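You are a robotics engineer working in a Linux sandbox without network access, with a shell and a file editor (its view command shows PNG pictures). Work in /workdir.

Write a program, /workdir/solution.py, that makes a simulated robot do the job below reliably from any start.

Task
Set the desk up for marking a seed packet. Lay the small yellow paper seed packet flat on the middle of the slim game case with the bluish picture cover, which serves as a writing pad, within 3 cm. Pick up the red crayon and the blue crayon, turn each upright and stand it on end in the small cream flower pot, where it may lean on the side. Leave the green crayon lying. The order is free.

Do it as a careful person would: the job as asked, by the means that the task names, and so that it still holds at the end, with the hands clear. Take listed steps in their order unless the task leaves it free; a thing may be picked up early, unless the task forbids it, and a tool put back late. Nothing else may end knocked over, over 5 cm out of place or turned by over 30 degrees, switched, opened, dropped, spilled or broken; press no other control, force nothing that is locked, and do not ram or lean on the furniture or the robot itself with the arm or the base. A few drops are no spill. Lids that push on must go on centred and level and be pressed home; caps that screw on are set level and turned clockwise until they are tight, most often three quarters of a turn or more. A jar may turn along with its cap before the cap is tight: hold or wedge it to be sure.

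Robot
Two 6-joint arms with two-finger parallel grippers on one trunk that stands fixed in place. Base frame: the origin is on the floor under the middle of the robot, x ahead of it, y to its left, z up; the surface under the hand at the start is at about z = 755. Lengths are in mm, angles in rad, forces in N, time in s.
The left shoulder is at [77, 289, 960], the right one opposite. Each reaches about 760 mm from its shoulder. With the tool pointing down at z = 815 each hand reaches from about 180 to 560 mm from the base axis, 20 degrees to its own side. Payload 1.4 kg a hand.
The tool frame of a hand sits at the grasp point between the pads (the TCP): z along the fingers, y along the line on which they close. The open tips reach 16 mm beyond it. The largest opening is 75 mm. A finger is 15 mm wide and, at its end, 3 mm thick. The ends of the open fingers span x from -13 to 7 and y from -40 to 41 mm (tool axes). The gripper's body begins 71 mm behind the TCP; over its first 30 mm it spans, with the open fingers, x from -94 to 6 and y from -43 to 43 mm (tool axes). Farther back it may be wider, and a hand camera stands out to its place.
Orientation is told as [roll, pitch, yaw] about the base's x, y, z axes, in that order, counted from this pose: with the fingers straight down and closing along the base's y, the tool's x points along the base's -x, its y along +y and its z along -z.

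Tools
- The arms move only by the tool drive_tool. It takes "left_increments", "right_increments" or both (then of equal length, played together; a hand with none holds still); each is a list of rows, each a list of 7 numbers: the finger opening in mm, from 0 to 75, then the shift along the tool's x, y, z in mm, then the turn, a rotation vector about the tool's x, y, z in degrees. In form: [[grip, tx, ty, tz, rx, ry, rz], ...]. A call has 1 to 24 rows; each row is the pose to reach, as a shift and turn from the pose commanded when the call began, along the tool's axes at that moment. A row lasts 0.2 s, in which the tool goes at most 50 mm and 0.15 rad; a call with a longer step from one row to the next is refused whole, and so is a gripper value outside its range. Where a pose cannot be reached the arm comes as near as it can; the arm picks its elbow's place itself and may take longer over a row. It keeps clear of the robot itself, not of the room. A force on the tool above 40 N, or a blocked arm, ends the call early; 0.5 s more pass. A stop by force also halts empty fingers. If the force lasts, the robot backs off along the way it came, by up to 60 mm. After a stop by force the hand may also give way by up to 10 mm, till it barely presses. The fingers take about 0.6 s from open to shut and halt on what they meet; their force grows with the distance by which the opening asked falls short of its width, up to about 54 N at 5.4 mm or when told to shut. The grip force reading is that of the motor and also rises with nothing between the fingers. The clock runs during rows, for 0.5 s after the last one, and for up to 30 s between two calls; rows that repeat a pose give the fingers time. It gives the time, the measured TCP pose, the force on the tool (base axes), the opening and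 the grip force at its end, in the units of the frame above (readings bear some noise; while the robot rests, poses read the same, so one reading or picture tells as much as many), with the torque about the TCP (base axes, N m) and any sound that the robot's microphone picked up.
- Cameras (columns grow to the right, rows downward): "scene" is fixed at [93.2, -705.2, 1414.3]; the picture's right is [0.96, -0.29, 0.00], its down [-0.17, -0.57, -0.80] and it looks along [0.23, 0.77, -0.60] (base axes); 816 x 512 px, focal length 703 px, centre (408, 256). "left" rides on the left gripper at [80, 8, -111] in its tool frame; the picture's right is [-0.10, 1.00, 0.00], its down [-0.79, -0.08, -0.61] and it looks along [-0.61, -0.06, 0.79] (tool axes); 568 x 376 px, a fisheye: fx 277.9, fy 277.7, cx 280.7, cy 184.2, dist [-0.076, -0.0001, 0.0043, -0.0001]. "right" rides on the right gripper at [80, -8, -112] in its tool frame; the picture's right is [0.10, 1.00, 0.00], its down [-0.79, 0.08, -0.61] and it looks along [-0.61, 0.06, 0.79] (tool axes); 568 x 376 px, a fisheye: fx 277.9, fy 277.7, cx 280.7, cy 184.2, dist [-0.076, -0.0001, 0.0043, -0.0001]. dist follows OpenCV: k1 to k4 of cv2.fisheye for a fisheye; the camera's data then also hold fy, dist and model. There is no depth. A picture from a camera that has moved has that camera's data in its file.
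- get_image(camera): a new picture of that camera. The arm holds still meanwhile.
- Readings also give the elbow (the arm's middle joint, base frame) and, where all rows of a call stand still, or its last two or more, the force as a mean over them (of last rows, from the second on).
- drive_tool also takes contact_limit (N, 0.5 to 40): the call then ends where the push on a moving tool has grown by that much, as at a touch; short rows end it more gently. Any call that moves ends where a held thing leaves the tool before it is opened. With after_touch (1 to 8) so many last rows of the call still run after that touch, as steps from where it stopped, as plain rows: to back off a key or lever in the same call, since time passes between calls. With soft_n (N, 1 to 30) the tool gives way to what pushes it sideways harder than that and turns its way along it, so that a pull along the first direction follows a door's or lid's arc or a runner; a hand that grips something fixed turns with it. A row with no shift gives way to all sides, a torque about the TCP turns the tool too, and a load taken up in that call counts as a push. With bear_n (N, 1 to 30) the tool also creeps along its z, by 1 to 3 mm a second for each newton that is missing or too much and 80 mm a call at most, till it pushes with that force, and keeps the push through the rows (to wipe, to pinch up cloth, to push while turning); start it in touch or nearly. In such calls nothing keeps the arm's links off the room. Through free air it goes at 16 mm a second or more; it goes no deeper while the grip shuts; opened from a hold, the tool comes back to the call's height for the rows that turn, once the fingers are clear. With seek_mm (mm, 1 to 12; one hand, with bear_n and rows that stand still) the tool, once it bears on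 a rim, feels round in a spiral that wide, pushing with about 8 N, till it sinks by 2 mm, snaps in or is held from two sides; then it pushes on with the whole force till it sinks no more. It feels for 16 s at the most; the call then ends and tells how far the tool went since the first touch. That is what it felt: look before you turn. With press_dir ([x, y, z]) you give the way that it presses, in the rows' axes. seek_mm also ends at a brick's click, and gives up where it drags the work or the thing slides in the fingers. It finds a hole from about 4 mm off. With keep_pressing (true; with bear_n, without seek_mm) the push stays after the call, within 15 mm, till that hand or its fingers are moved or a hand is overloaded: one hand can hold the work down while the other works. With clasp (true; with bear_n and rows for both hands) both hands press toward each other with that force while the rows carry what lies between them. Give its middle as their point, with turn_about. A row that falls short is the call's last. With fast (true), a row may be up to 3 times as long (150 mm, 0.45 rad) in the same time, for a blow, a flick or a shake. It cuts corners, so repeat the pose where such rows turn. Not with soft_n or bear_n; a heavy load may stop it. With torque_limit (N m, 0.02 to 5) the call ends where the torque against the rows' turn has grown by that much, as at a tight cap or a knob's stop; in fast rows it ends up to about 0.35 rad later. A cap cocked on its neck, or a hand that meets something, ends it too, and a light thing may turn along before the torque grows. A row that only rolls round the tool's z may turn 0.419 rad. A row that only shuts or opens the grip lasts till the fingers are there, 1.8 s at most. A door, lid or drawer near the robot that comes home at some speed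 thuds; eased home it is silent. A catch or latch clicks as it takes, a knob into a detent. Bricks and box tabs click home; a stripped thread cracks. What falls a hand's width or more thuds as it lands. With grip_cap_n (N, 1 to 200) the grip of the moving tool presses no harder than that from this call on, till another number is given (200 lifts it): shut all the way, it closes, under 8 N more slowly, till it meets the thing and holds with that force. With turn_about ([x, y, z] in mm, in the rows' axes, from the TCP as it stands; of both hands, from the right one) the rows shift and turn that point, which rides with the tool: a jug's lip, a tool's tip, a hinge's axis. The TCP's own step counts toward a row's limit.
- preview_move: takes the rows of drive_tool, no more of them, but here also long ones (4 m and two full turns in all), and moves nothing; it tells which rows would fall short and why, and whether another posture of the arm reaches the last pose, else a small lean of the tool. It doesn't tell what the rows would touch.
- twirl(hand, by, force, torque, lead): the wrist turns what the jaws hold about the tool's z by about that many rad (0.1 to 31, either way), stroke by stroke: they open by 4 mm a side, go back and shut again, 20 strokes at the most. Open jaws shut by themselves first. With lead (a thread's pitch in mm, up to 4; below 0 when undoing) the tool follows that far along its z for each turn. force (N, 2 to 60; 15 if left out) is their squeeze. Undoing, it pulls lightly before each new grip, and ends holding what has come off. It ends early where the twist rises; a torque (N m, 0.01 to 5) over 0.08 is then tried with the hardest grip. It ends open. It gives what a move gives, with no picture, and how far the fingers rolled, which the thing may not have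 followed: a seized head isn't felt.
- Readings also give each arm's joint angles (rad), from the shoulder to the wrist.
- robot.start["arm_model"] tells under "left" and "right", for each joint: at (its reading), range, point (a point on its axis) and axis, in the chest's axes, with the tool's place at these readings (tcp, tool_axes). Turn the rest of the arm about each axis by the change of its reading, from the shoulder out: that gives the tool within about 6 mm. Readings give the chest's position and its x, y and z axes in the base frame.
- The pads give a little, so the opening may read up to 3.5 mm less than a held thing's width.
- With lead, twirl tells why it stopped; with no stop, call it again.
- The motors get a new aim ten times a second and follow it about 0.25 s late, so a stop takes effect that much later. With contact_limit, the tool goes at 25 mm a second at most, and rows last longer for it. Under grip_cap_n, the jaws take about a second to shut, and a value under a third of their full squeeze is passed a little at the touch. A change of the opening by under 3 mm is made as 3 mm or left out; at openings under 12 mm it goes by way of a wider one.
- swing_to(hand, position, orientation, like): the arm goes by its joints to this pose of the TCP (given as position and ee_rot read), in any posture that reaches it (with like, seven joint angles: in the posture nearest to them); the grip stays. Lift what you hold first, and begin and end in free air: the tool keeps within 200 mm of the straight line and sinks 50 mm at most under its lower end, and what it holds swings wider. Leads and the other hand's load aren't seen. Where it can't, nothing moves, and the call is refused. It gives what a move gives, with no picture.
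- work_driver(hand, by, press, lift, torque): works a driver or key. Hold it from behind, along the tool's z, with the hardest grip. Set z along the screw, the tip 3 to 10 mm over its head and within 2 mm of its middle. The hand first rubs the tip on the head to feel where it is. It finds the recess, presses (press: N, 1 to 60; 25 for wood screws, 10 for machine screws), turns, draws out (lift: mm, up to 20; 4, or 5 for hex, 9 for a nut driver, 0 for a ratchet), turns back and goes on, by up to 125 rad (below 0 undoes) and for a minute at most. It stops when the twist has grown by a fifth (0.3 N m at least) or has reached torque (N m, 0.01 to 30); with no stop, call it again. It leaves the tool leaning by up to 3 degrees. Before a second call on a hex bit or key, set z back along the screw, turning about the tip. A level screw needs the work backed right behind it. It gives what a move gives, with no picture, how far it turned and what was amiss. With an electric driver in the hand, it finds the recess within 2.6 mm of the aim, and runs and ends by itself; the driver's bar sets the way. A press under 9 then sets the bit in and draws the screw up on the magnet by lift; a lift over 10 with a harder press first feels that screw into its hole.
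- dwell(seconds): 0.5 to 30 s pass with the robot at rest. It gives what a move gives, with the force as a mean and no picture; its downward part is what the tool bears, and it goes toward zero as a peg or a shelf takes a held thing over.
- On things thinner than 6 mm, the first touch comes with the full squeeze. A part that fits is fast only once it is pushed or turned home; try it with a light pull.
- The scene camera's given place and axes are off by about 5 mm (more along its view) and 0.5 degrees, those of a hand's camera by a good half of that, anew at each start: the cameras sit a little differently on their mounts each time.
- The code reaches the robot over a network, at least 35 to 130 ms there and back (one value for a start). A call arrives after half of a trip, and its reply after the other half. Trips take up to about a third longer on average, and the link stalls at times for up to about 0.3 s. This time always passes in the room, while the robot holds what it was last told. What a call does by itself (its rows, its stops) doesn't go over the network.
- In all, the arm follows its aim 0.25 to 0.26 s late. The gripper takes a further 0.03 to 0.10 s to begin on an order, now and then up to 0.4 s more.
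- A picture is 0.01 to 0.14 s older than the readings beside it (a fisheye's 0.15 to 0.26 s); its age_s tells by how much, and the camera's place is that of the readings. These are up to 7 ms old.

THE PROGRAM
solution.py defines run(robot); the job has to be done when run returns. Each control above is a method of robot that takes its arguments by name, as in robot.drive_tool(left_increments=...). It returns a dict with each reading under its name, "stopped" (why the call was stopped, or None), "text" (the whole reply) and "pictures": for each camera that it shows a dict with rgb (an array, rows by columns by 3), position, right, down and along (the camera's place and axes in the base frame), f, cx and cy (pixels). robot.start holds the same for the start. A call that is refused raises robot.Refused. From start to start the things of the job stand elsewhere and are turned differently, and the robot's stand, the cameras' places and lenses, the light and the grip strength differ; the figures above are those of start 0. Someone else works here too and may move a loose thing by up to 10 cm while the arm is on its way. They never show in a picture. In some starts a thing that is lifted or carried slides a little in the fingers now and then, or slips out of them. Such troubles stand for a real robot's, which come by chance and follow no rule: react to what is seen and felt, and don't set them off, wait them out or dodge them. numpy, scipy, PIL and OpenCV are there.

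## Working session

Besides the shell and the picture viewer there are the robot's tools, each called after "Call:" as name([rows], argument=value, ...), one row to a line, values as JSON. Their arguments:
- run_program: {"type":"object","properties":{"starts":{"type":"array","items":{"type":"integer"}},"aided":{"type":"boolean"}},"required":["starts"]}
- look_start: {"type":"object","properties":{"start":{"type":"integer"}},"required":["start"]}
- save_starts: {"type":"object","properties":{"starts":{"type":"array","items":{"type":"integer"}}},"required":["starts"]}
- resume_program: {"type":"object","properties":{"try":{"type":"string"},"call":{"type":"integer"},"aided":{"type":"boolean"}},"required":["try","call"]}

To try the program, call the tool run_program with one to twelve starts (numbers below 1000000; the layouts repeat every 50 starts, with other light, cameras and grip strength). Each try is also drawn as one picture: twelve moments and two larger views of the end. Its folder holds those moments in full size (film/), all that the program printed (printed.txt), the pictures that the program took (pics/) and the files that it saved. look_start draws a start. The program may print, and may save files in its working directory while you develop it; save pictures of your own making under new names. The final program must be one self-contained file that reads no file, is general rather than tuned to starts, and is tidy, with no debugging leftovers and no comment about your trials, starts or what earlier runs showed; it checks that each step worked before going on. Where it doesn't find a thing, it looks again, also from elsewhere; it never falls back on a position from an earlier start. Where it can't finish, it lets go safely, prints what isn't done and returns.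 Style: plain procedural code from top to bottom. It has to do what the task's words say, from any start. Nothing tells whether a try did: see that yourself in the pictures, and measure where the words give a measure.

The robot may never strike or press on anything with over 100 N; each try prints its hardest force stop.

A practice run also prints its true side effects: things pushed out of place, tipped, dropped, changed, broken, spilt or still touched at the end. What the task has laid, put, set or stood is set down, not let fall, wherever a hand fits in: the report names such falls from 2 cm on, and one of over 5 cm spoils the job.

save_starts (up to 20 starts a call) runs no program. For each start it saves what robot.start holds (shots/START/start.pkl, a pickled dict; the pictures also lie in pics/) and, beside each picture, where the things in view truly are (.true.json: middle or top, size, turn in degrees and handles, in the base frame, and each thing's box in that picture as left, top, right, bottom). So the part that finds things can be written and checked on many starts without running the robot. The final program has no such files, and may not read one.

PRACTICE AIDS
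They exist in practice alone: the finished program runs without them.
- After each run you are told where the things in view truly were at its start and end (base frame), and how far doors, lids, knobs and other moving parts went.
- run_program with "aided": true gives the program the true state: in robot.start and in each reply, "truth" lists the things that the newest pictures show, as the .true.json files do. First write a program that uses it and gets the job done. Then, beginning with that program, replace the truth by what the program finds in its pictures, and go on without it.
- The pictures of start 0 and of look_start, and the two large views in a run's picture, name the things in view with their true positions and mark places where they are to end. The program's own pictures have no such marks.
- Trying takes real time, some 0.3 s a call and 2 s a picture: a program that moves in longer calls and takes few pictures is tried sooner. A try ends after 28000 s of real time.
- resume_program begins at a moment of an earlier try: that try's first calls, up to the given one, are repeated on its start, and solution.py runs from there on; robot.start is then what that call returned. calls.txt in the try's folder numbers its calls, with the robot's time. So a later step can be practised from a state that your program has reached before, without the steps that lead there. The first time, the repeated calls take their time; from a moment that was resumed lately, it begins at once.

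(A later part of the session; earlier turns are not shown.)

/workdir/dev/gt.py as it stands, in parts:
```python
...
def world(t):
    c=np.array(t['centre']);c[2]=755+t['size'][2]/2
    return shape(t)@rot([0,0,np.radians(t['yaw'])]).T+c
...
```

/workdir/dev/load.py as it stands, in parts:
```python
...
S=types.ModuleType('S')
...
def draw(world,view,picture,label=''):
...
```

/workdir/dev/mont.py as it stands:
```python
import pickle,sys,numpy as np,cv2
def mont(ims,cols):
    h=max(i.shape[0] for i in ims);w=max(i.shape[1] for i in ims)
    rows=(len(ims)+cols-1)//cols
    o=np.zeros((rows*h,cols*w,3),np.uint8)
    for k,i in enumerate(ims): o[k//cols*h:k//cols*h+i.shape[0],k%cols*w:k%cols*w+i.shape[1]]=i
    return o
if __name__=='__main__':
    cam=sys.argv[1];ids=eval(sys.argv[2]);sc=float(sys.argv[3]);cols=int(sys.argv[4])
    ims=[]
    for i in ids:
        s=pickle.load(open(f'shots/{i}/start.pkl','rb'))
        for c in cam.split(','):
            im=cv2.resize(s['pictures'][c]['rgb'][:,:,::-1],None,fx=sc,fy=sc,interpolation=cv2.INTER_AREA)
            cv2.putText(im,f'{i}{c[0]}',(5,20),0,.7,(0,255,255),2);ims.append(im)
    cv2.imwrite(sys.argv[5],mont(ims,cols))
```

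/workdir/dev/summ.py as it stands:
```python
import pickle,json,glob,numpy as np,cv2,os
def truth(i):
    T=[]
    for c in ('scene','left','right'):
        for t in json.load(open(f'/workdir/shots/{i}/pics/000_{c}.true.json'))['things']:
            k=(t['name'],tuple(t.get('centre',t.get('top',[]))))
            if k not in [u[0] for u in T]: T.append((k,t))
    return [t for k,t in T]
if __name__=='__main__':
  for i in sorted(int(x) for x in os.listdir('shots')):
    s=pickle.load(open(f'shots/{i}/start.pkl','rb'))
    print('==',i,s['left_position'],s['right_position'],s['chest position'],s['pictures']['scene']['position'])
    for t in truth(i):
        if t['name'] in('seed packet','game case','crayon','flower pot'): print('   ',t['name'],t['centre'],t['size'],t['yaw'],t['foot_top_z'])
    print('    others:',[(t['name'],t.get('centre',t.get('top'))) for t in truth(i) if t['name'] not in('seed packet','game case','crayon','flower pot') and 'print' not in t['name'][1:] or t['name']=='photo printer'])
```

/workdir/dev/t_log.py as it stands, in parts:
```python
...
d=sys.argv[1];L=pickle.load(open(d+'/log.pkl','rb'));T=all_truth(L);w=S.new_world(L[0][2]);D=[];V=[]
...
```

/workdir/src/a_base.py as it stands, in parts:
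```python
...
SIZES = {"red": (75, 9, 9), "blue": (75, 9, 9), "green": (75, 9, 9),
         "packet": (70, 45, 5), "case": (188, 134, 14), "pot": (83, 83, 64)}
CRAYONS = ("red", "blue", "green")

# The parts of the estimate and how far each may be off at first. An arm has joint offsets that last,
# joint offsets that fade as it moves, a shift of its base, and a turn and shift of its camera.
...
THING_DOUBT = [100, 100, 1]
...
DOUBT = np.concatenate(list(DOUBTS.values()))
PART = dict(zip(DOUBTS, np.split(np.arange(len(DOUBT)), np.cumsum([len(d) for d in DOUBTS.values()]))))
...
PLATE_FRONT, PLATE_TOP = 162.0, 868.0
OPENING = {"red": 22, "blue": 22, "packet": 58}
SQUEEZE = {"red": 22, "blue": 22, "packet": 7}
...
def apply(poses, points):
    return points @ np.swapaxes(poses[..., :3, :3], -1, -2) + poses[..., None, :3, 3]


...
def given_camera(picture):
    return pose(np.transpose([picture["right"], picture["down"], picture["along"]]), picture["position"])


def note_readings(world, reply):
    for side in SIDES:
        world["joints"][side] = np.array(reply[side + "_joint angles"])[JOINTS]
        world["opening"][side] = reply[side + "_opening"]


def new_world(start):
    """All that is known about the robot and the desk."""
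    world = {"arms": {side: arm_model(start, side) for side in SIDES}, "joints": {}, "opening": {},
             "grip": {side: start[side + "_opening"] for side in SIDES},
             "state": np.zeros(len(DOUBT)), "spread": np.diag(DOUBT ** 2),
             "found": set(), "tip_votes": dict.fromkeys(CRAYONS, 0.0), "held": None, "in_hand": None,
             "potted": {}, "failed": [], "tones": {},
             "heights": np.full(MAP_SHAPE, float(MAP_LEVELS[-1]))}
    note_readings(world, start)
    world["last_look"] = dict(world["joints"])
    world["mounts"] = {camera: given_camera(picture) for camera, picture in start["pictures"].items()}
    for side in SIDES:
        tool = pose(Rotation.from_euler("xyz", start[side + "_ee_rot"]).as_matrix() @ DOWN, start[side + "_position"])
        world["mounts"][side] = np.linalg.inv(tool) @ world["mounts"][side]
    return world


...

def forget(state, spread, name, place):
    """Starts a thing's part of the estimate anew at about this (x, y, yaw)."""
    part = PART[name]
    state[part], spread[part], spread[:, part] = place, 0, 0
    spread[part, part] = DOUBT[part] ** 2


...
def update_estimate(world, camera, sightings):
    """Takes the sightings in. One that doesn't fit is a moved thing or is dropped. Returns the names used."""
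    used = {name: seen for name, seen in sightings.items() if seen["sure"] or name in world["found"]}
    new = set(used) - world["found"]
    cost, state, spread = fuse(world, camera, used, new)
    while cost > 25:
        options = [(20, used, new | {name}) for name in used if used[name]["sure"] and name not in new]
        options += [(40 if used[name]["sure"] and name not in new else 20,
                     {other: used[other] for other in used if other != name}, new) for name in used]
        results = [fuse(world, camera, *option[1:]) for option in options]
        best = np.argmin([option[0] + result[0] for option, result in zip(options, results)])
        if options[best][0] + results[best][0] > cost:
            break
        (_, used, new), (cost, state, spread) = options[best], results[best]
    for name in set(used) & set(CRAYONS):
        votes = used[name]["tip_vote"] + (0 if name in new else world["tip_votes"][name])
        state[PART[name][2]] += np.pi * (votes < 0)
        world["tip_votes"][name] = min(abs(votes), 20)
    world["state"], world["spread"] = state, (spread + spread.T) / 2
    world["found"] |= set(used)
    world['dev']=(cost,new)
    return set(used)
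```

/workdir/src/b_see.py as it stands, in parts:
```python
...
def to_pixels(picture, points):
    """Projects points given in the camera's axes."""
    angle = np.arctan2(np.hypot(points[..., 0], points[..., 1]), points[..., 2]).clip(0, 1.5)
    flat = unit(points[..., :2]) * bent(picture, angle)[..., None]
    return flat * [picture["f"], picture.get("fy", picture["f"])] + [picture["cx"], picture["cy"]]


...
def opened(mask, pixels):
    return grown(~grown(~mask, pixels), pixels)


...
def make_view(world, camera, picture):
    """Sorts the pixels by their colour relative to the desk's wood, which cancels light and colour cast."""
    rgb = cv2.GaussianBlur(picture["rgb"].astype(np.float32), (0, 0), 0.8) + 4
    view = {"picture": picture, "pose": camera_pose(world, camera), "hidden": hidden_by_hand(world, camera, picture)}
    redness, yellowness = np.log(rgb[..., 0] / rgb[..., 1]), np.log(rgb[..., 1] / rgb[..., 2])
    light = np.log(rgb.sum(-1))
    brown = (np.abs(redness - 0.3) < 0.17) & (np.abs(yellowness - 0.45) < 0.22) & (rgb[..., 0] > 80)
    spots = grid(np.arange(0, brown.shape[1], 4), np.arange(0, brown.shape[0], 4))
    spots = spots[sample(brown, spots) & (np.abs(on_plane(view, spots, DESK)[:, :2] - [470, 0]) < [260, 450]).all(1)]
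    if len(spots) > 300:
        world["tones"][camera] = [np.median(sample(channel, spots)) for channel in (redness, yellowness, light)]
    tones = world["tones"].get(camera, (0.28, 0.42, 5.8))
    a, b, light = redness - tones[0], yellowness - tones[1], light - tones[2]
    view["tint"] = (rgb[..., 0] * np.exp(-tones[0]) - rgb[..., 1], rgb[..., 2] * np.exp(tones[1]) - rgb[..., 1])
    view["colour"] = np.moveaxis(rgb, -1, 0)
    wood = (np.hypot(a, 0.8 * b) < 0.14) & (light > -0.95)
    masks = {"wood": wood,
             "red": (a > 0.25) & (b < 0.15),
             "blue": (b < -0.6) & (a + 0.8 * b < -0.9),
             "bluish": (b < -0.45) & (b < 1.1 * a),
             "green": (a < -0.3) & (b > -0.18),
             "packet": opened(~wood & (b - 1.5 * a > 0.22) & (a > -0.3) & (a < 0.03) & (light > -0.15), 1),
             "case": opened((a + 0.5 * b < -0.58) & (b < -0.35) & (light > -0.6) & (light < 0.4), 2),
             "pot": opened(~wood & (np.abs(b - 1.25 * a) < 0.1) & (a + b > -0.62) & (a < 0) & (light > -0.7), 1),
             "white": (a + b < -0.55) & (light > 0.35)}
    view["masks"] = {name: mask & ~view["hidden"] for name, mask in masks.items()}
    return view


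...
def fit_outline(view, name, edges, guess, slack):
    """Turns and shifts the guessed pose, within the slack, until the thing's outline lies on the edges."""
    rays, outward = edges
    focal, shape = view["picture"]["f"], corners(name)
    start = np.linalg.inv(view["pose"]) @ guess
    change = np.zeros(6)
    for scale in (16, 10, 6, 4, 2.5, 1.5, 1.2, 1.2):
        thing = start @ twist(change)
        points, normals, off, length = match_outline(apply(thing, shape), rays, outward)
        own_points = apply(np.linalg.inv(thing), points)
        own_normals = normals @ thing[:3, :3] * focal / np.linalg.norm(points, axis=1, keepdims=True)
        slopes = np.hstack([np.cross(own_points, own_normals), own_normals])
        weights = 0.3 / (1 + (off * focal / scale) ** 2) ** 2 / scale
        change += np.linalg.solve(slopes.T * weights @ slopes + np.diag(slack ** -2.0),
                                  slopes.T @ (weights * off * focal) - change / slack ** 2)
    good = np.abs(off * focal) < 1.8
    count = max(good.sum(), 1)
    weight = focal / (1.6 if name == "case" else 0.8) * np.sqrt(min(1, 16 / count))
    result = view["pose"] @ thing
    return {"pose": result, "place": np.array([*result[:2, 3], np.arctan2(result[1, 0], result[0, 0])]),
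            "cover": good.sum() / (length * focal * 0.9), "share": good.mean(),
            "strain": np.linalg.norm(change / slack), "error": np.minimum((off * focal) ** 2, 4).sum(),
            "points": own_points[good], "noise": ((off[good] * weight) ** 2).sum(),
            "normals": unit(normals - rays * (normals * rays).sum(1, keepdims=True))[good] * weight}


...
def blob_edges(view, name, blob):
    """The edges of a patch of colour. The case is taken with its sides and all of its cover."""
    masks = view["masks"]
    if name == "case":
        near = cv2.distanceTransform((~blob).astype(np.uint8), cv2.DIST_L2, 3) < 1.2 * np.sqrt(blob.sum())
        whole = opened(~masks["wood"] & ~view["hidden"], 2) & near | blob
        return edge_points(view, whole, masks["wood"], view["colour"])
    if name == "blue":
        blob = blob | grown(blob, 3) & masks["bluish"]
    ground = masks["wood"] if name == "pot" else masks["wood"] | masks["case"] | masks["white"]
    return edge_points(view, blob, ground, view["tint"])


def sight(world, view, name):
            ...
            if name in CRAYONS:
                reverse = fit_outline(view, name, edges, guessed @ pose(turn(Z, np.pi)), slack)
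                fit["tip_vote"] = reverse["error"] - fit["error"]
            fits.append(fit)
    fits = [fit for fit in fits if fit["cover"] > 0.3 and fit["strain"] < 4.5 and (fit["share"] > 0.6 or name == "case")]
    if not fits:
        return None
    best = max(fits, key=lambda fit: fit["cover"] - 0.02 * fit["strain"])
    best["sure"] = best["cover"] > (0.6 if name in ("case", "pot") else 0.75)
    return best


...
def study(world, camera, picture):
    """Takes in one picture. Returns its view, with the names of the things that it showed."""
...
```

View /tmp/b.png

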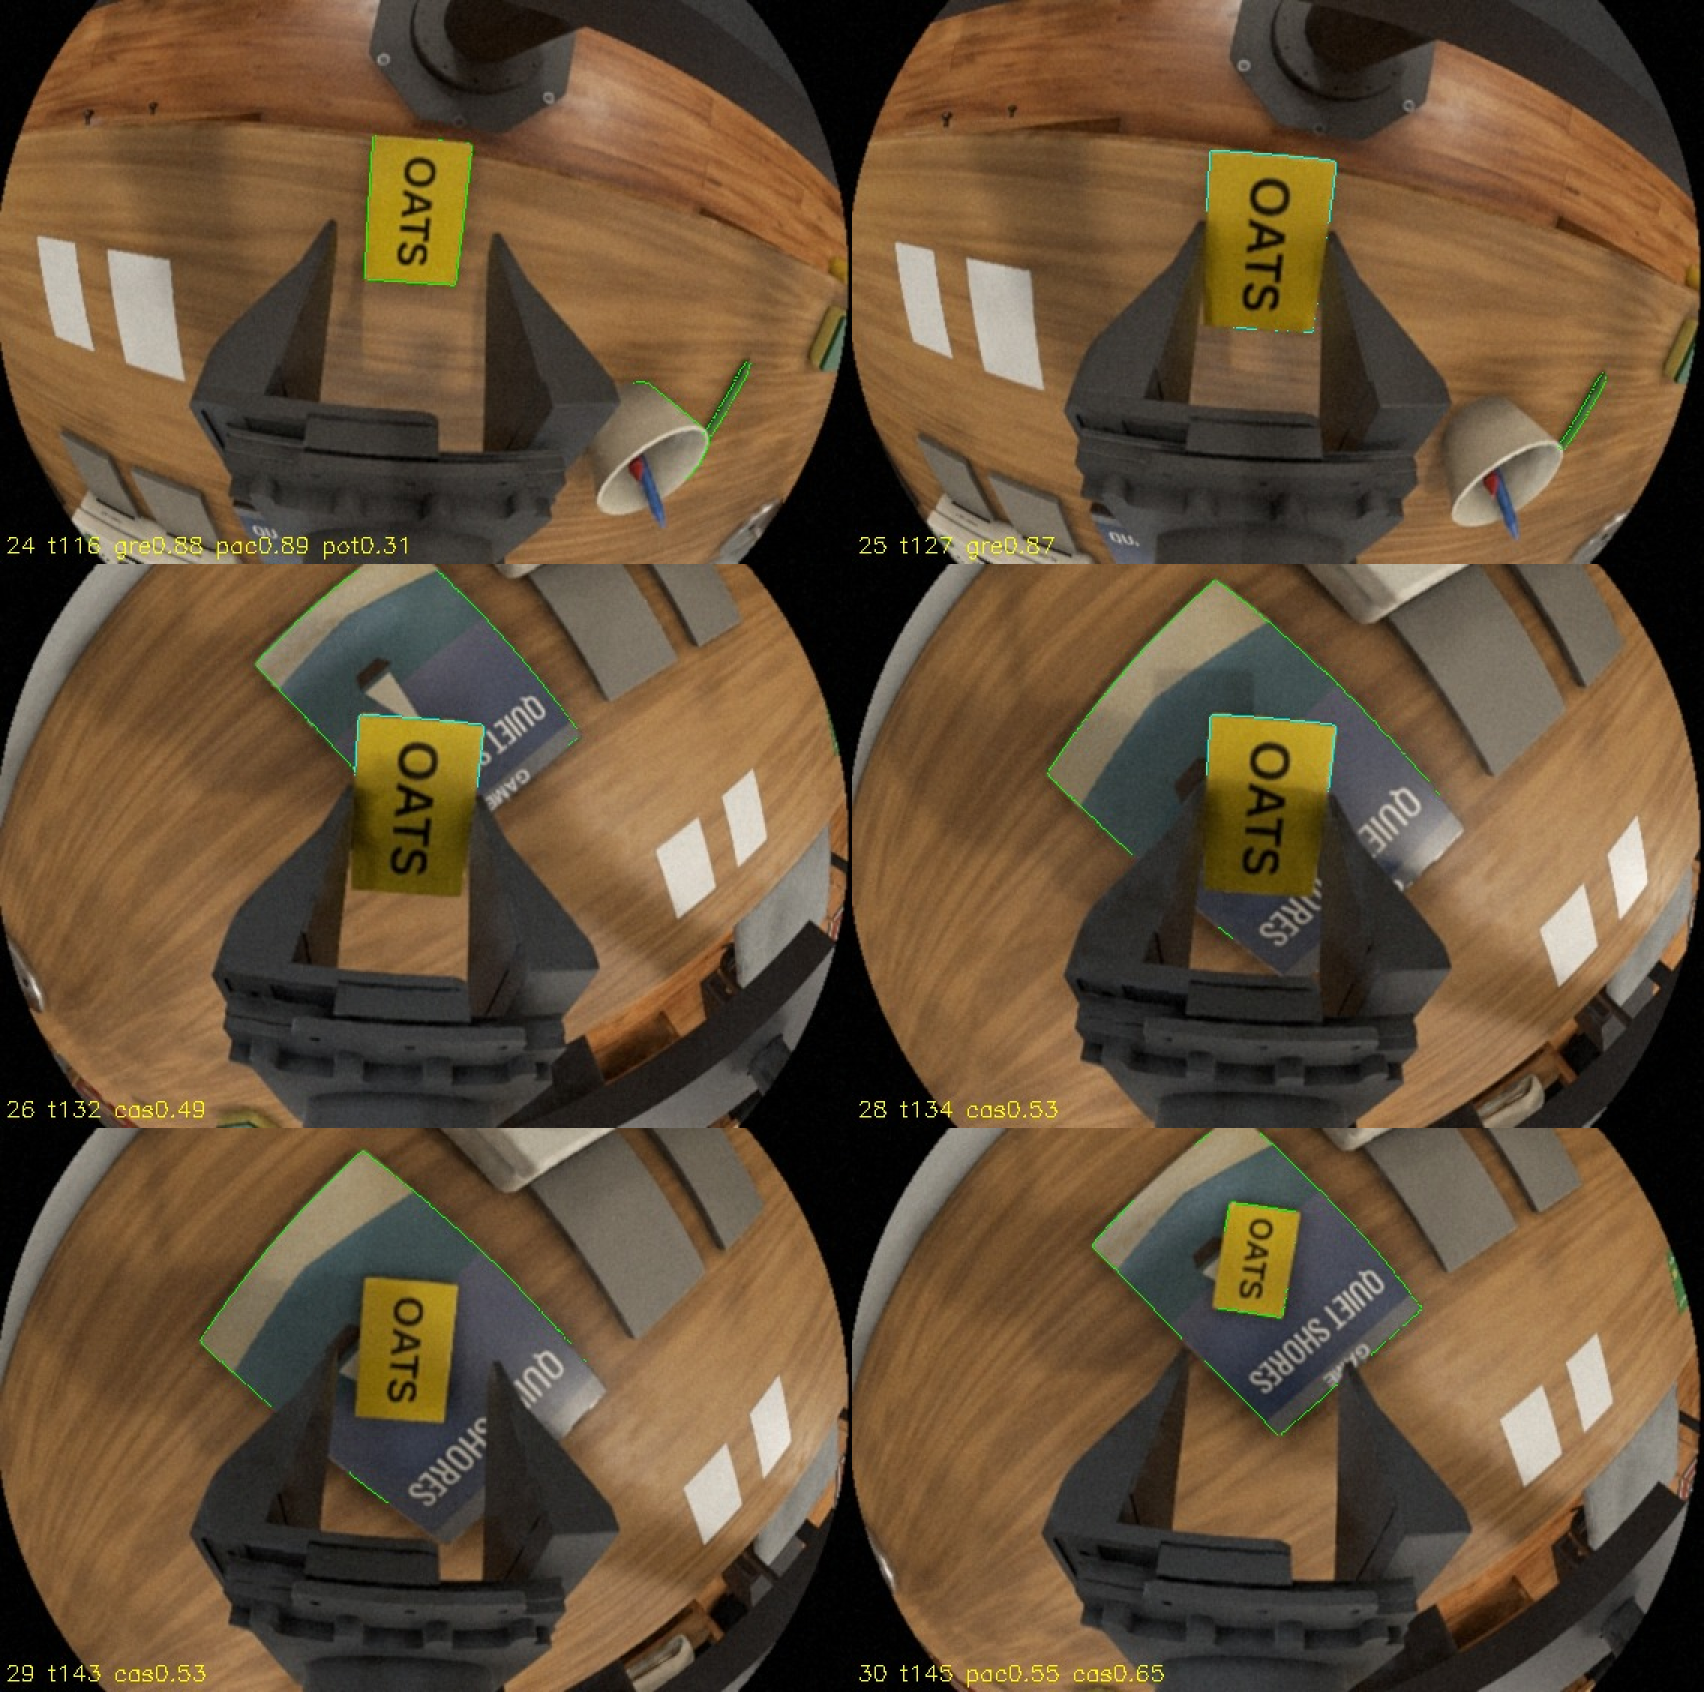

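View /tmp/a.png

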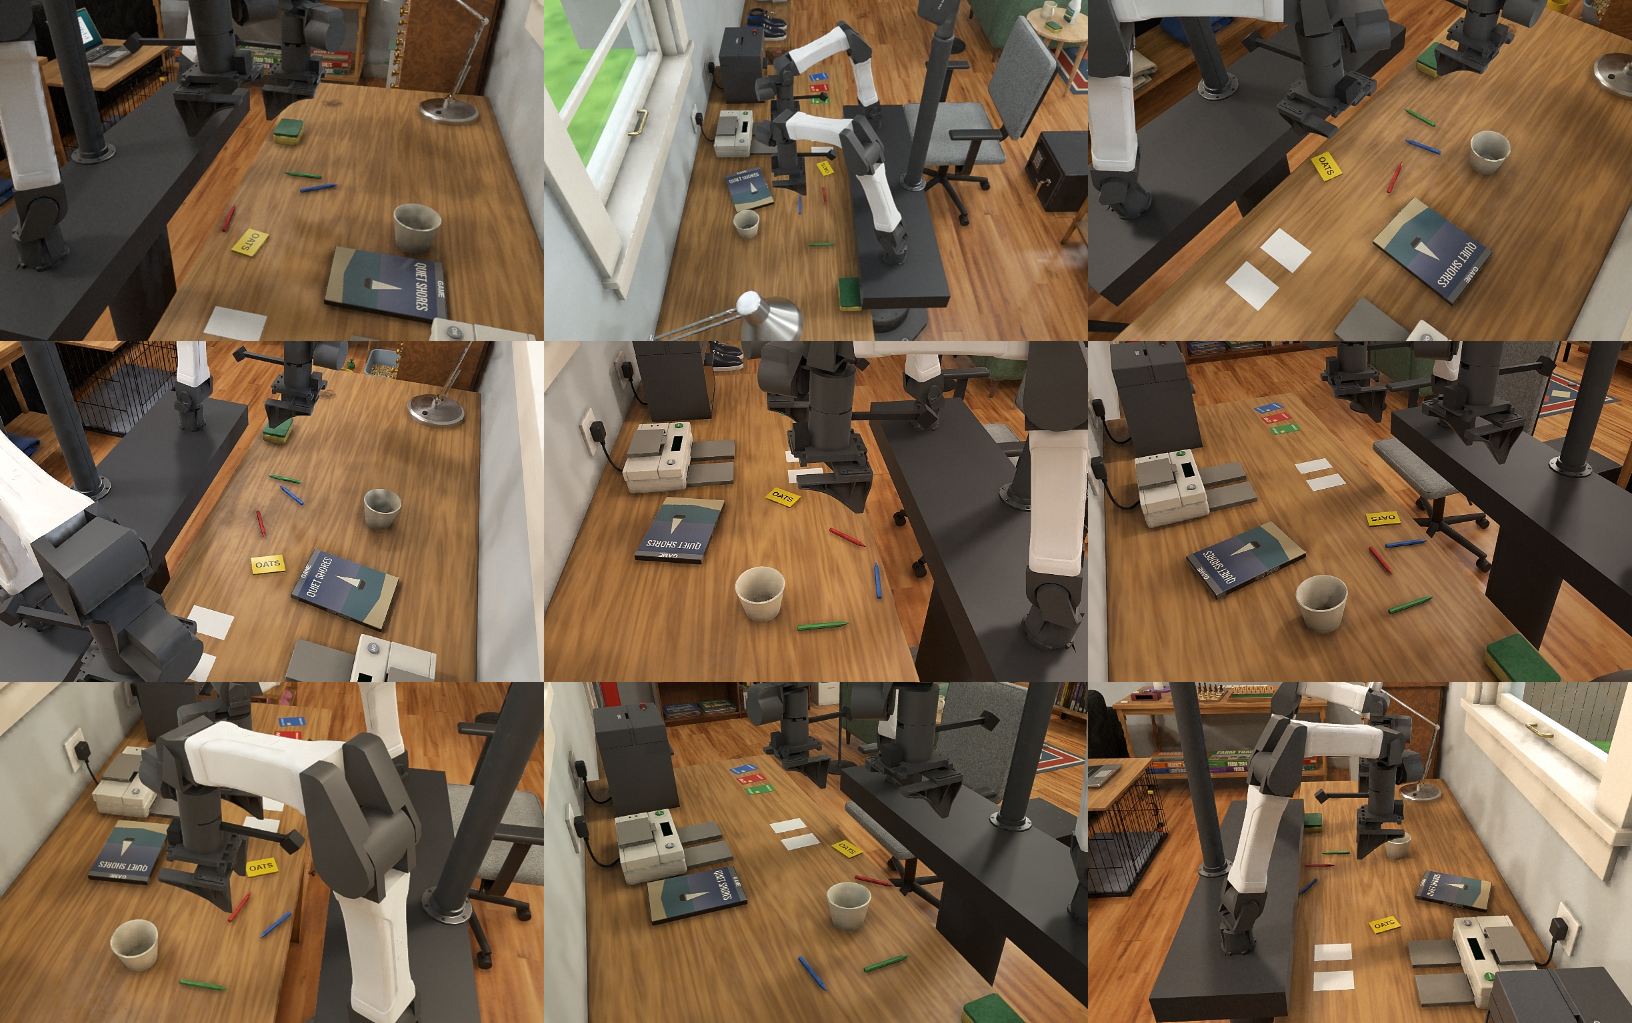

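```bash
cd /workdir && cat dev/load.py dev/t_log.py; python3 - <<'E'
import sys;sys.path.insert(0,'dev')
import pickle,numpy as np,json,glob
np.set_printoptions(precision=0,suppress=True)
names={}
for s in range(35):
    st=pickle.load(open(f'shots/{s}/start.pkl','rb'))
    p=st['pictures']['scene']
    T=[t for f in glob.glob(f'shots/{s}/pics/*.true.json') for t in (lambda j: j if isinstance(j,list) else j.get('things',[]))(json.load(open(f)))]
    pr=[t['centre'] for t in T if t['name']=='photo printer'][:1]
    for t in T: names.setdefault(t['name'],[]).append((s,t.get('centre',t.get('top')),t.get('size')))
    print(s,np.array(p['position']),pr,end=' | ')
print()
for n,v in names.items(): print(n,len(v),v[0])
st=pickle.load(open('shots/4/start.pkl','rb'));p=st['pictures']['scene']
u,v=(215*1.5,315*1.5);d=np.array(p['along'])+np.array(p['right'])*(u-p['cx'])/p['f']+np.array(p['down'])*(v-p['cy'])/p['f']
for z in (1400,1300,1200,1100,1000): print(np.array(p['position'])+d*(z-p['position'][2])/d[2], 'depth',(z-p['position'][2])/d[2], 'f',p['f'])
E
```

```text
import types,glob,sys
sys.path.insert(0,'/workdir/dev')
S=types.ModuleType('S')
exec(compile(''.join(open(f).read() for f in sorted(glob.glob('/workdir/src/*.py'))),'/tmp/all.py','exec'),S.__dict__)
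open('/tmp/all.py','w').write(''.join(open(f).read() for f in sorted(glob.glob('/workdir/src/*.py'))))
import numpy as np,cv2,pickle
np.set_printoptions(precision=1,suppress=True,linewidth=220)
TN={'packet':'seed packet','case':'game case','pot':'flower pot','red':'crayon','blue':'crayon','green':'crayon'}
def err(world,name,T):
    x=world['state'][S.PART[name]];c=[t for t in T if t['name']==TN[name]]
    if not c: return np.full(3,np.nan)
    t=min(c,key=lambda t:np.hypot(*(x[:2]-t['centre'][:2])));per=360 if TN[name]=='crayon' else 180
    return np.r_[x[:2]-t['centre'][:2],0 if name=='pot' else (np.degrees(x[2])-t['yaw']+per/2)%per-per/2]
def draw(world,view,picture,label=''):
    o=picture['rgb'][:,:,::-1].copy()
    if view:
        o[view['hidden']]//=2
        for n,s in view['sightings'].items():
            if not s: continue
            for u in S.to_pixels(picture,S.apply(np.linalg.inv(view['pose'])@S.thing_pose(world,n),s['points'])): cv2.circle(o,tuple(int(v) for v in u.round()),0,(0,255,0) if n in view['seen'] else (0,0,255))
        label+=' '+' '.join(f"{n[:3]}{s['cover']:.2f}{'' if n in view['seen'] else 'X'}" for n,s in view['sightings'].items() if s)
    cv2.putText(o,label,(3,o.shape[0]-8),0,.45,(0,255,255),1)
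    return o
from load import *
from mont import mont
from gt import all_truth
import time
d=sys.argv[1];L=pickle.load(open(d+'/log.pkl','rb'));T=all_truth(L);w=S.new_world(L[0][2]);D=[];V=[]
def one(c,p):
    if c!='scene': pre=S.true_tool(w,c)
    v=S.study(w,c,p);D.append(cv2.resize(draw(w,v,p,str(len(D))),(568,376),interpolation=cv2.INTER_AREA))
    if not v: print('none');return
    V.append((v,{n:S.thing_pose(w,n) for n in w['found']}))
    ch='' if c=='scene' else np.r_[S.step_between(pre,S.true_tool(w,c))[0],np.degrees(S.step_between(pre,S.true_tool(w,c))[1])]
    print(len(D)-1,c[0],' '.join(f"{n[:3]}{x['cover']:.2f}{'' if n in v['seen'] else 'X'}" for n,x in v['sightings'].items() if x),f"cost {w['dev'][0]:.0f}",w['dev'][1] or '',ch,[round(x['tip_vote']) for n,x in v['sightings'].items() if x and 'tip_vote' in x])
for c in('scene','left','right'): one(c,L[0][2]['pictures'][c])
for n,k,r in L[1:]:
    if 'right_position' in r: S.note_readings(w,r)
    if n=='get_image': one(k['camera'],r['pictures'][k['camera']])
print(*[f"{n[:3]}{err(w,n,T)}" if n in w['found'] else f'NO-{n}' for n in S.SIZES])
for h in S.SIDES: x=w['state'][S.PART[h]];print(h,np.degrees(x[:6]),x[12:15],np.degrees(x[15:18]),x[18:])
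ids=eval(sys.argv[2]) if len(sys.argv)>2 else range(12)
cv2.imwrite('/tmp/a.png',mont([D[i] for i in ids],3));pickle.dump(V,open('/tmp/views.pkl','wb'))
cv2.imwrite('/tmp/b.png',cv2.resize(cv2.applyColorMap((w['heights'][::-1,::-1]*2.8).astype(np.uint8),cv2.COLORMAP_JET),None,fx=3,fy=3,interpolation=0))
0 [  93. -705. 1414.] [[645.0, -350.0, 787.0]] | 1 [ 532. -738. 1340.] [] | 2 [ 494.  678. 1319.] [[545.0, -300.0, 787.0]] | 3 [ 423. 1022. 1572.] [[645.0, -350.0, 787.0]] | 4 [ 314. 1090. 2022.] [[545.0, -350.0, 787.0]] | 5 [ 499.  360. 1605.] [] | 6 [ 123.  966. 1587.] [[545.0, -300.0, 787.0]] | 7 [ 623. -325. 1622.] [] | 8 [ 928.  318. 1831.] [[209.0, -562.0, 787.0]] | 9 [ 636. -371. 1528.] [] | 10 [ 190. -718. 1325.] [[595.0, -300.0, 787.0]] | 11 [ 466.  634. 1432.] [[645.0, -350.0, 787.0]] | 12 [  120. -1670.  2306.] [] | 13 [ 566. -600. 1556.] [] | 14 [ 671.  577. 1349.] [[595.0, -350.0, 787.0]] | 15 [ 503. -758. 1526.] [] | 16 [ 315. -549. 1553.] [[595.0, -300.0, 787.0]] | 17 [ 432.  668. 1426.] [[645.0, -350.0, 787.0]] | 18 [ 644.  415. 1591.] [[645.0, -350.0, 787.0]] | 19 [ 164.  612. 1555.] [[545.0, -300.0, 787.0]] | 20 [ 535. -456. 1489.] [] | 21 [ 740.  613. 1355.] [] | 22 [ 182.  953. 1702.] [[595.0, -300.0, 787.0]] | 23 [ 637. -511. 1494.] [] | 24 [  83.  629. 1471.] [[595.0, -300.0, 787.0]] | 25 [ 173.  585. 1517.] [] | 26 [ 599. -588. 1412.] [] | 27 [  447. -1037.  2069.] [[595.0, -250.0, 787.0]] | 28 [ 296.  648. 1502.] [[595.0, -300.0, 787.0]] | 29 [ 708.  676. 1354.] [[645.0, -350.0, 787.0]] | 30 [ 708.  298. 1586.] [[595.0, -250.0, 787.0]] | 31 [ 241.  706. 1364.] [[595.0, -350.0, 787.0]] | 32 [  52.  731. 1363.] [] | 33 [  260. -1048.  1502.] [[545.0, -300.0, 787.0]] | 34 [ 306.  730. 1474.] [] | 
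seed packet 105 (0, [262.0, -109.0, 757.0], [70.0, 45.0, 5.0])
game case 105 (0, [601.0, -144.0, 762.0], [190.0, 135.0, 14.0])
crayon 315 (0, [377.0, -161.0, 759.0], [75.0, 9.0, 9.0])
old pot 96 (0, [378.0, 60.0, 759.0], [41.0, 41.0])
flower pot 105 (0, [378.0, 60.0, 787.0], [84.0, 82.0, 64.0])
blank photo card 204 (0, [350.0, -270.0, 755.0], [54.0, 86.0, 1.0])
photo printer power button 90 (0, [660.0, -265.0, 822.0], None)
small sponge 105 (0, [290.0, 370.0, 771.0], None)
photo printer 63 (0, [645.0, -350.0, 787.0], [220.0, 240.0, 65.0])
photo printer print button 69 (0, [660.0, -435.0, 822.0], None)
printer ribbon lid 60 (0, [724.0, -350.0, 831.0], None)
used ribbon cartridge 60 (0, [722.0, -350.0, 810.0], [86.0, 58.0, 30.0])
expired card 39 (0, [350.0, -610.0, 755.0], [54.0, 86.0, 1.0])
photo printer plug 6 (4, [738.0, -350.0, 865.0], [36.0, 40.0, 43.0])
shredder switch 9 (5, [580.0, -728.0, 1002.0], None)
shredder 6 (5, [630.0, -660.0, 875.0], [240.0, 170.0, 240.0])
[ 388.  762. 1400.] depth 670.5334409417322 f 703.4
[ 400.  710. 1300.] depth 778.4056161254086 f 703.4
[ 411.  657. 1200.] depth 886.2777913090849 f 703.4
[ 423.  604. 1100.] depth 994.1499664927613 f 703.4
[ 435.  552. 1000.] depth 1102.0221416764377 f 703.4
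```

```bash
cd /workdir && python3 - <<'E'
import sys;sys.path.insert(0,'dev')
import cv2,pickle,numpy as np
from mont import mont
ims=[];
for s in (8,12,27,7,3,19):
    st=pickle.load(open(f'shots/{s}/start.pkl','rb'))
    ims.append(cv2.resize(st['pictures']['scene']['rgb'][:,:,::-1],(600,376)))
cv2.imwrite('/tmp/a.png',mont(ims,3))
E
python3 dev/summ.py 2>&1 | cut -c1-170 | head -40
```

```text
== 0 [313.8, 110.1, 951.1] [377.9, -226.3, 950.3] [0.2, -0.0, 960.0] [  93.2 -705.2 1414.3]
    seed packet [262.0, -109.0, 757.0] [70.0, 45.0, 5.0] 5.0 [755.0, 760.0]
    game case [601.0, -144.0, 762.0] [190.0, 135.0, 14.0] 7.0 [755.0, 769.0]
    crayon [377.0, -161.0, 759.0] [75.0, 9.0, 9.0] -171.0 [755.0, 764.0]
    crayon [268.0, 101.0, 759.0] [75.0, 9.0, 9.0] 65.0 [755.0, 764.0]
    flower pot [378.0, 60.0, 787.0] [84.0, 82.0, 64.0] -45.0 [755.0, 819.0]
    crayon [373.0, 180.0, 759.0] [75.0, 9.0, 9.0] 180.0 [755.0, 764.0]
    others: [('old pot', [378.0, 60.0, 759.0]), ('blank photo card', [350.0, -270.0, 755.0]), ('blank photo card', [350.0, -360.0, 755.0]), ('small sponge', [290.0, 370.0
== 1 [309.7, 126.5, 950.8] [250.8, -107.4, 1019.7] [-0.1, 0.0, 959.9] [ 532.2 -737.6 1339.8]
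    seed packet [317.0, -80.0, 757.0] [70.0, 45.0, 5.0] -102.0 [755.0, 760.0]
    game case [570.0, -130.0, 762.0] [190.0, 135.0, 14.0] 180.0 [755.0, 769.0]
    crayon [253.0, -23.0, 759.0] [75.0, 9.0, 9.0] 94.0 [755.0, 764.0]
    crayon [406.0, 133.0, 759.0] [75.0, 9.0, 9.0] 31.0 [755.0, 764.0]
    crayon [373.0, 180.0, 759.0] [75.0, 9.0, 9.0] 180.0 [755.0, 764.0]
    flower pot [614.0, -5.0, 787.0] [84.0, 82.0, 64.0] 180.0 [755.0, 819.0]
    others: [('old pot', [614.0, -5.0, 759.0]), ('small sponge', [290.0, 370.0, 771.0]), ('blank photo card', [350.0, -270.0, 755.0]), ('blank photo card', [350.0, -360.0
== 2 [305.0, 132.6, 985.2] [310.3, -119.4, 975.0] [0.0, 0.2, 959.9] [ 494.4  677.8 1319.1]
    seed packet [290.0, -131.0, 757.0] [70.0, 45.0, 5.0] -48.0 [755.0, 760.0]
    game case [466.0, -65.0, 762.0] [190.0, 135.0, 14.0] 91.0 [755.0, 769.0]
    crayon [203.0, 56.0, 759.0] [75.0, 9.0, 9.0] -77.0 [755.0, 764.0]
    crayon [270.0, 49.0, 759.0] [75.0, 9.0, 9.0] -42.0 [755.0, 764.0]
    crayon [273.0, 230.0, 759.0] [75.0, 9.0, 9.0] 180.0 [755.0, 764.0]
    flower pot [536.0, 156.0, 787.0] [84.0, 82.0, 64.0] 146.0 [755.0, 819.0]
    others: [('old pot', [536.0, 156.0, 759.0]), ('blank photo card', [250.0, -220.0, 755.0]), ('blank photo card', [250.0, -310.0, 755.0]), ('photo printer', [545.0, -30
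== 3 [312.1, 121.6, 977.7] [354.0, -173.7, 950.7] [-0.1, -0.1, 960.1] [ 422.6 1022.4 1572.1]
    seed packet [277.0, -36.0, 757.0] [70.0, 45.0, 5.0] 33.0 [755.0, 760.0]
    game case [709.0, -86.0, 762.0] [190.0, 135.0, 14.0] 74.0 [755.0, 769.0]
    crayon [365.0, -123.0, 759.0] [75.0, 9.0, 9.0] 144.0 [755.0, 764.0]
    crayon [407.0, 30.0, 759.0] [75.0, 9.0, 9.0] 5.0 [755.0, 764.0]
    crayon [373.0, 180.0, 759.0] [75.0, 9.0, 9.0] 180.0 [755.0, 764.0]
    flower pot [526.0, 34.0, 787.0] [84.0, 82.0, 64.0] 13.0 [755.0, 819.0]
    others: [('old pot', [526.0, 34.0, 759.0]), ('blank photo card', [350.0, -270.0, 755.0]), ('blank photo card', [350.0, -360.0, 755.0]), ('small sponge', [290.0, 370.0
== 4 [322.9, 78.7, 951.6] [342.0, -193.8, 949.9] [-0.2, 0.0, 960.0] [ 314.2 1089.6 2021.6]
    seed packet [243.0, -173.0, 757.0] [70.0, 45.0, 5.0] -68.0 [755.0, 760.0]
    game case [525.0, -66.0, 762.0] [190.0, 135.0, 14.0] 110.0 [755.0, 769.0]
    crayon [251.0, -35.0, 759.0] [75.0, 9.0, 9.0] 95.0 [755.0, 764.0]
    crayon [340.0, 11.0, 759.0] [75.0, 9.0, 9.0] -90.0 [755.0, 764.0]
    crayon [273.0, 180.0, 759.0] [75.0, 9.0, 9.0] 180.0 [755.0, 764.0]
    flower pot [513.0, 118.0, 787.0] [84.0, 82.0, 64.0] -178.0 [755.0, 819.0]
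    others: [('old pot', [513.0, 118.0, 759.0]), ('blank photo card', [250.0, -270.0, 755.0]), ('blank photo card', [250.0, -360.0, 755.0]), ('photo printer', [545.0, -35
```

View /tmp/a.png

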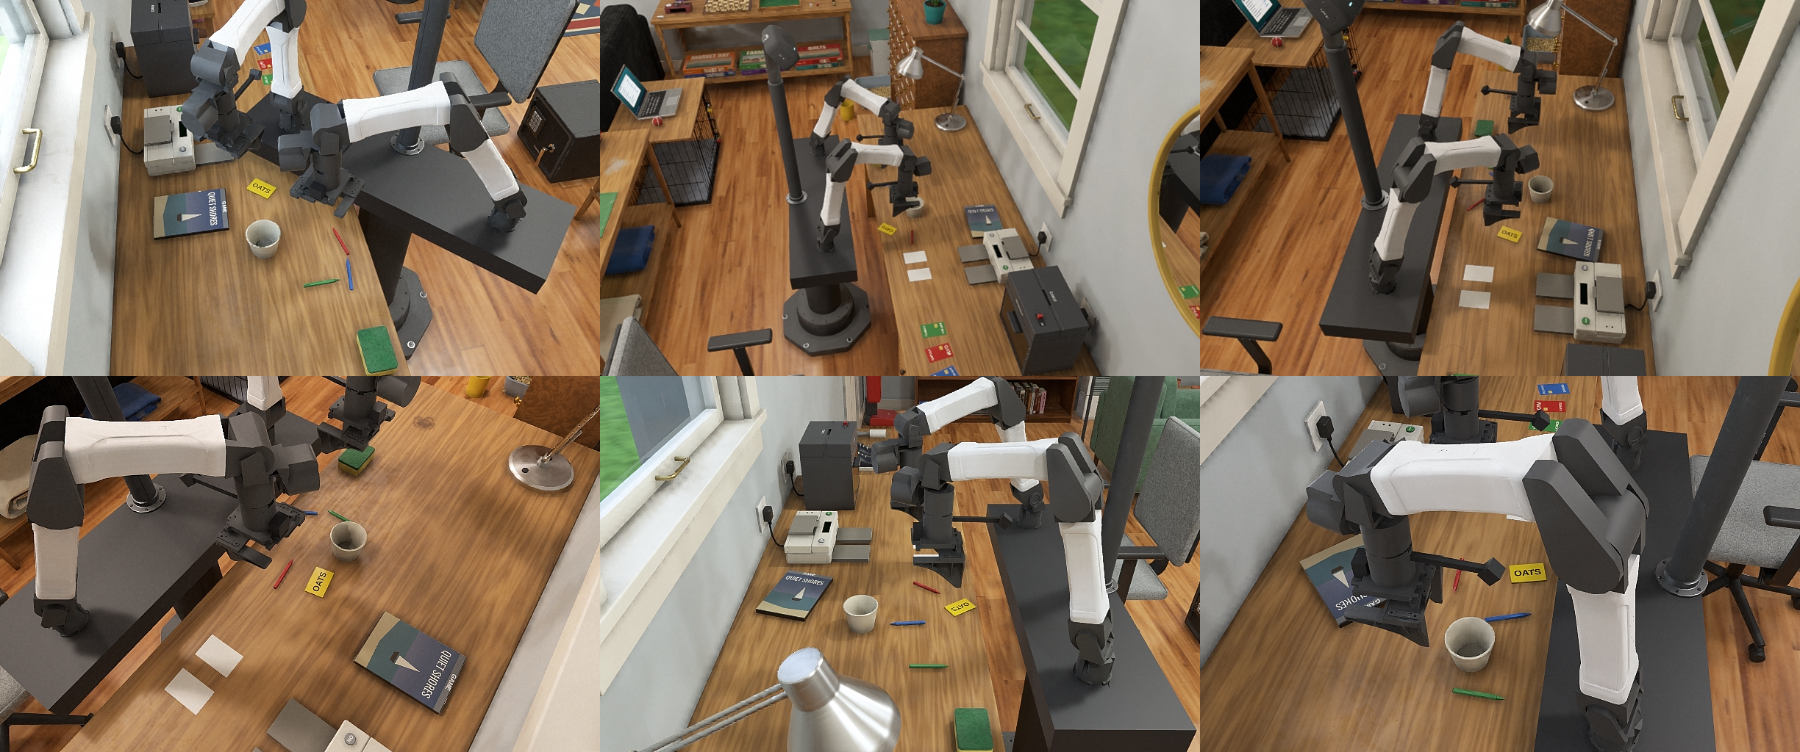

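```bash
cd /workdir && python3 - <<'E'
import sys;sys.path.insert(0,'dev')
from load import *
from mont import mont
ims=[]
for s,off in ((3,0),(33,100),(4,100),(12,0)):
    st=pickle.load(open(f'shots/{s}/start.pkl','rb'));p=st['pictures']['scene'];o=p['rgb'][:,:,::-1].copy()
    C=np.linalg.inv(S.given_camera(p))
    for x,z,col in ((810,755,(0,0,255)),(810,1000,(0,255,0)),(810,1100,(255,0,0)),(750,1050,(0,255,255)),(750,1100,(255,0,255))):
        u=S.to_pixels(p,S.apply(C,np.array([[x-off,y,z] for y in np.arange(-400,500,25.)])))
        for a in u: cv2.circle(o,tuple(int(v) for v in a),2,col,-1)
    ims.append(o)
cv2.imwrite('/tmp/a.png',mont(ims,2))
E
```

```text
(no output)
```

View /tmp/a.png

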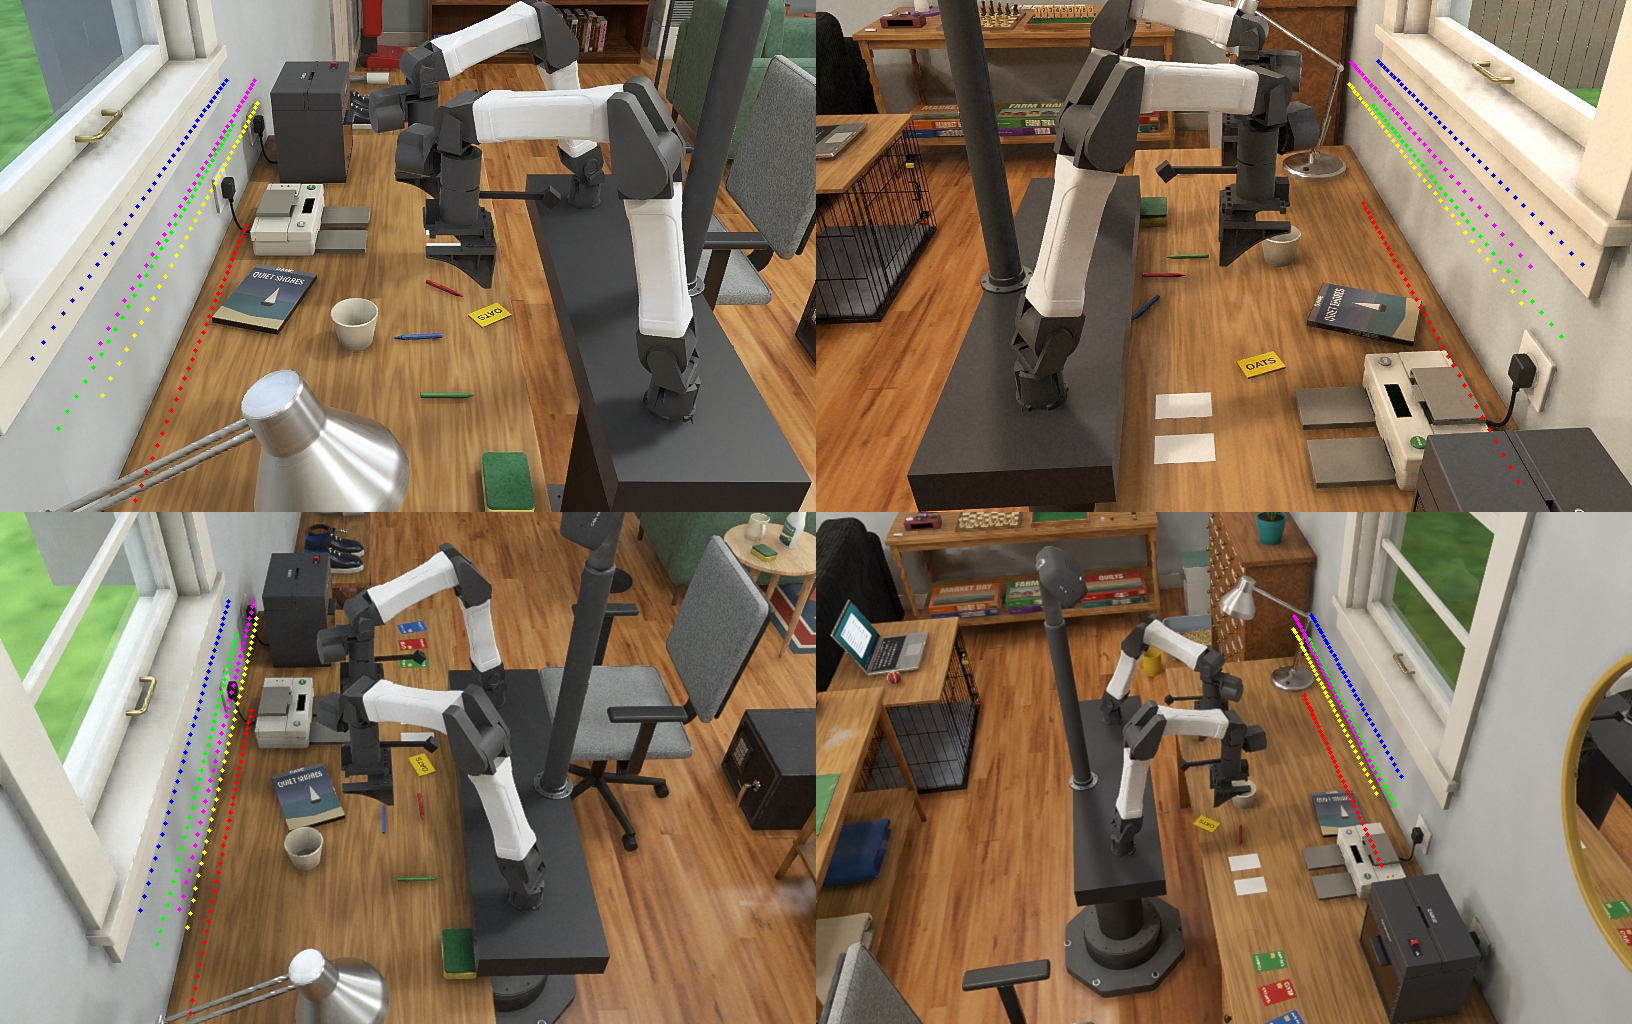

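```bash
cd /workdir && python3 - <<'E'
import re
def sub(f,a,b,c=1):
    s=open(f).read(); assert s.count(a)>=1,(f,a); open(f,'w').write(s.replace(a,b) if c==0 else s.replace(a,b,c))
A,B,C,D='src/a_base.py','src/b_see.py','src/c_plan.py','src/d_move.py'
sub(A,'CRAYONS = ("red", "blue", "green")\n','CRAYONS = ("red", "blue", "green")\nGOALS = {"red": "pot", "blue": "pot", "packet": "case"}\n')
sub(A,'OPENING = {"red": 22, "blue": 22, "packet": 58}','OPENING = {"red": 26, "blue": 26, "packet": 62}')
sub(A,'''             "found": set(), "tip_votes": dict.fromkeys(CRAYONS, 0.0), "held": None, "in_hand": None,
             "potted": {}, "failed": [], "tones": {},
''','''             "found": set(), "lost": set(SIZES), "tip_votes": dict.fromkeys(CRAYONS, 0.0),
             "held": None, "in_hand": None, "taken_at": None,
             "potted": {}, "laid": False, "failed": [], "tones": {},
''')
sub(A,'''def forget(state, spread, name, place):
    """Starts a thing's part of the estimate anew at about this (x, y, yaw)."""
    part = PART[name]
    state[part], spread[part], spread[:, part] = place, 0, 0
    spread[part, part] = DOUBT[part] ** 2
''','''def place_of(thing):
    return np.array([*thing[:2, 3], np.arctan2(thing[1, 0], thing[0, 0])])


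def forget(state, spread, name, place, doubt=THING_DOUBT):
    """Starts a thing's part of the estimate anew at about this (x, y, yaw)."""
    part = PART[name]
    state[part], spread[part], spread[:, part] = place, 0, 0
    spread[part, part] = np.square(doubt)
''')
sub(A,'''if seen["sure"] or name in world["found"]}
    new = set(used) - world["found"]''','''if seen["sure"] or name not in world["lost"]}
    new = set(used) & world["lost"]''')
sub(A,'''    world["found"] |= set(used)
''','''    world["found"] |= set(used)
    world["lost"] -= set(used)
''')
sub(B,'''"place": np.array([*result[:2, 3], np.arctan2(result[1, 0], result[0, 0])]),''','''"place": place_of(result),''')
sub(B,'''             "packet": opened(~wood & (b - 1.5 * a > 0.22) & (a > -0.3) & (a < 0.03) & (light > -0.15), 1),''',
'''             "packet": opened(~wood & (b - 1.5 * a > 0.22) & (a > -0.3) & (a < 0.03) & (light + b > 0) & (light > -1.3), 1),''')
sub(B,'''    ground = masks["wood"] if name == "pot" else masks["wood"] | masks["case"] | masks["white"]
''','''    ground = masks["wood"] if name == "pot" else masks["wood"] | masks["cover"] | masks["white"]
''')
sub(B,'''             "white":''','''             "cover": (a + 0.5 * b < -0.58) & (b < -0.3),
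             "white":''')
sub(B,'''best["sure"] = best["cover"] > (0.6 if name in ("case", "pot") else 0.75)''','''best["sure"] = best["cover"] > {"case": 0.5, "pot": 0.6, "packet": 0.65}.get(name, 0.75)''')
E
cat > dev/t_pics.py <<'E'
from load import *
from mont import mont
# replay study on a log, with held/in_hand unknown; shows masks for chosen picture ids
d=glob.glob('/workdir/runs/'+sys.argv[1])[0];L=pickle.load(open(d+'/log.pkl','rb'));ids=eval(sys.argv[2]);mk=sys.argv[3].split(',')
w=S.new_world(L[0][2]);D=[];i=0
P=[(c,L[0][2]['pictures'][c],None) for c in('scene','left','right')];last=None
for n,k,r in L[1:]:
    if 'right_position' in r: last=r
    if n=='get_image': P.append((k['camera'],r['pictures'][k['camera']],last))
for i,(c,p,r) in enumerate(P):
    if r: S.note_readings(w,r)
    if i>max(ids): break
    w['held']='packet' if c!='scene' and 40<w['opening'][c]<48 else None
    if c!='scene' and w['opening'][c]<10: w['potted']={'red':0,'blue':0}
    v=S.study(w,c,p);w['potted']={}
    if i in ids:
        o=draw(w,v,p,str(i));m=np.zeros_like(o)
        for k,col in zip(mk,[(0,255,255),(255,0,0),(0,80,160),(255,255,255),(0,0,255)]): m[v['masks'][k]]=col
        D+=[cv2.resize(o,(568,376)),cv2.resize(m,(568,376))]
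cv2.imwrite('/tmp/a.png',mont(D,4) if len(D)>4 else mont(D,2))
E
python3 dev/t_pics.py 007_start0 "[25,26,28,29,30,27]" packet,cover,wood,white
```

```text
(no output)
```

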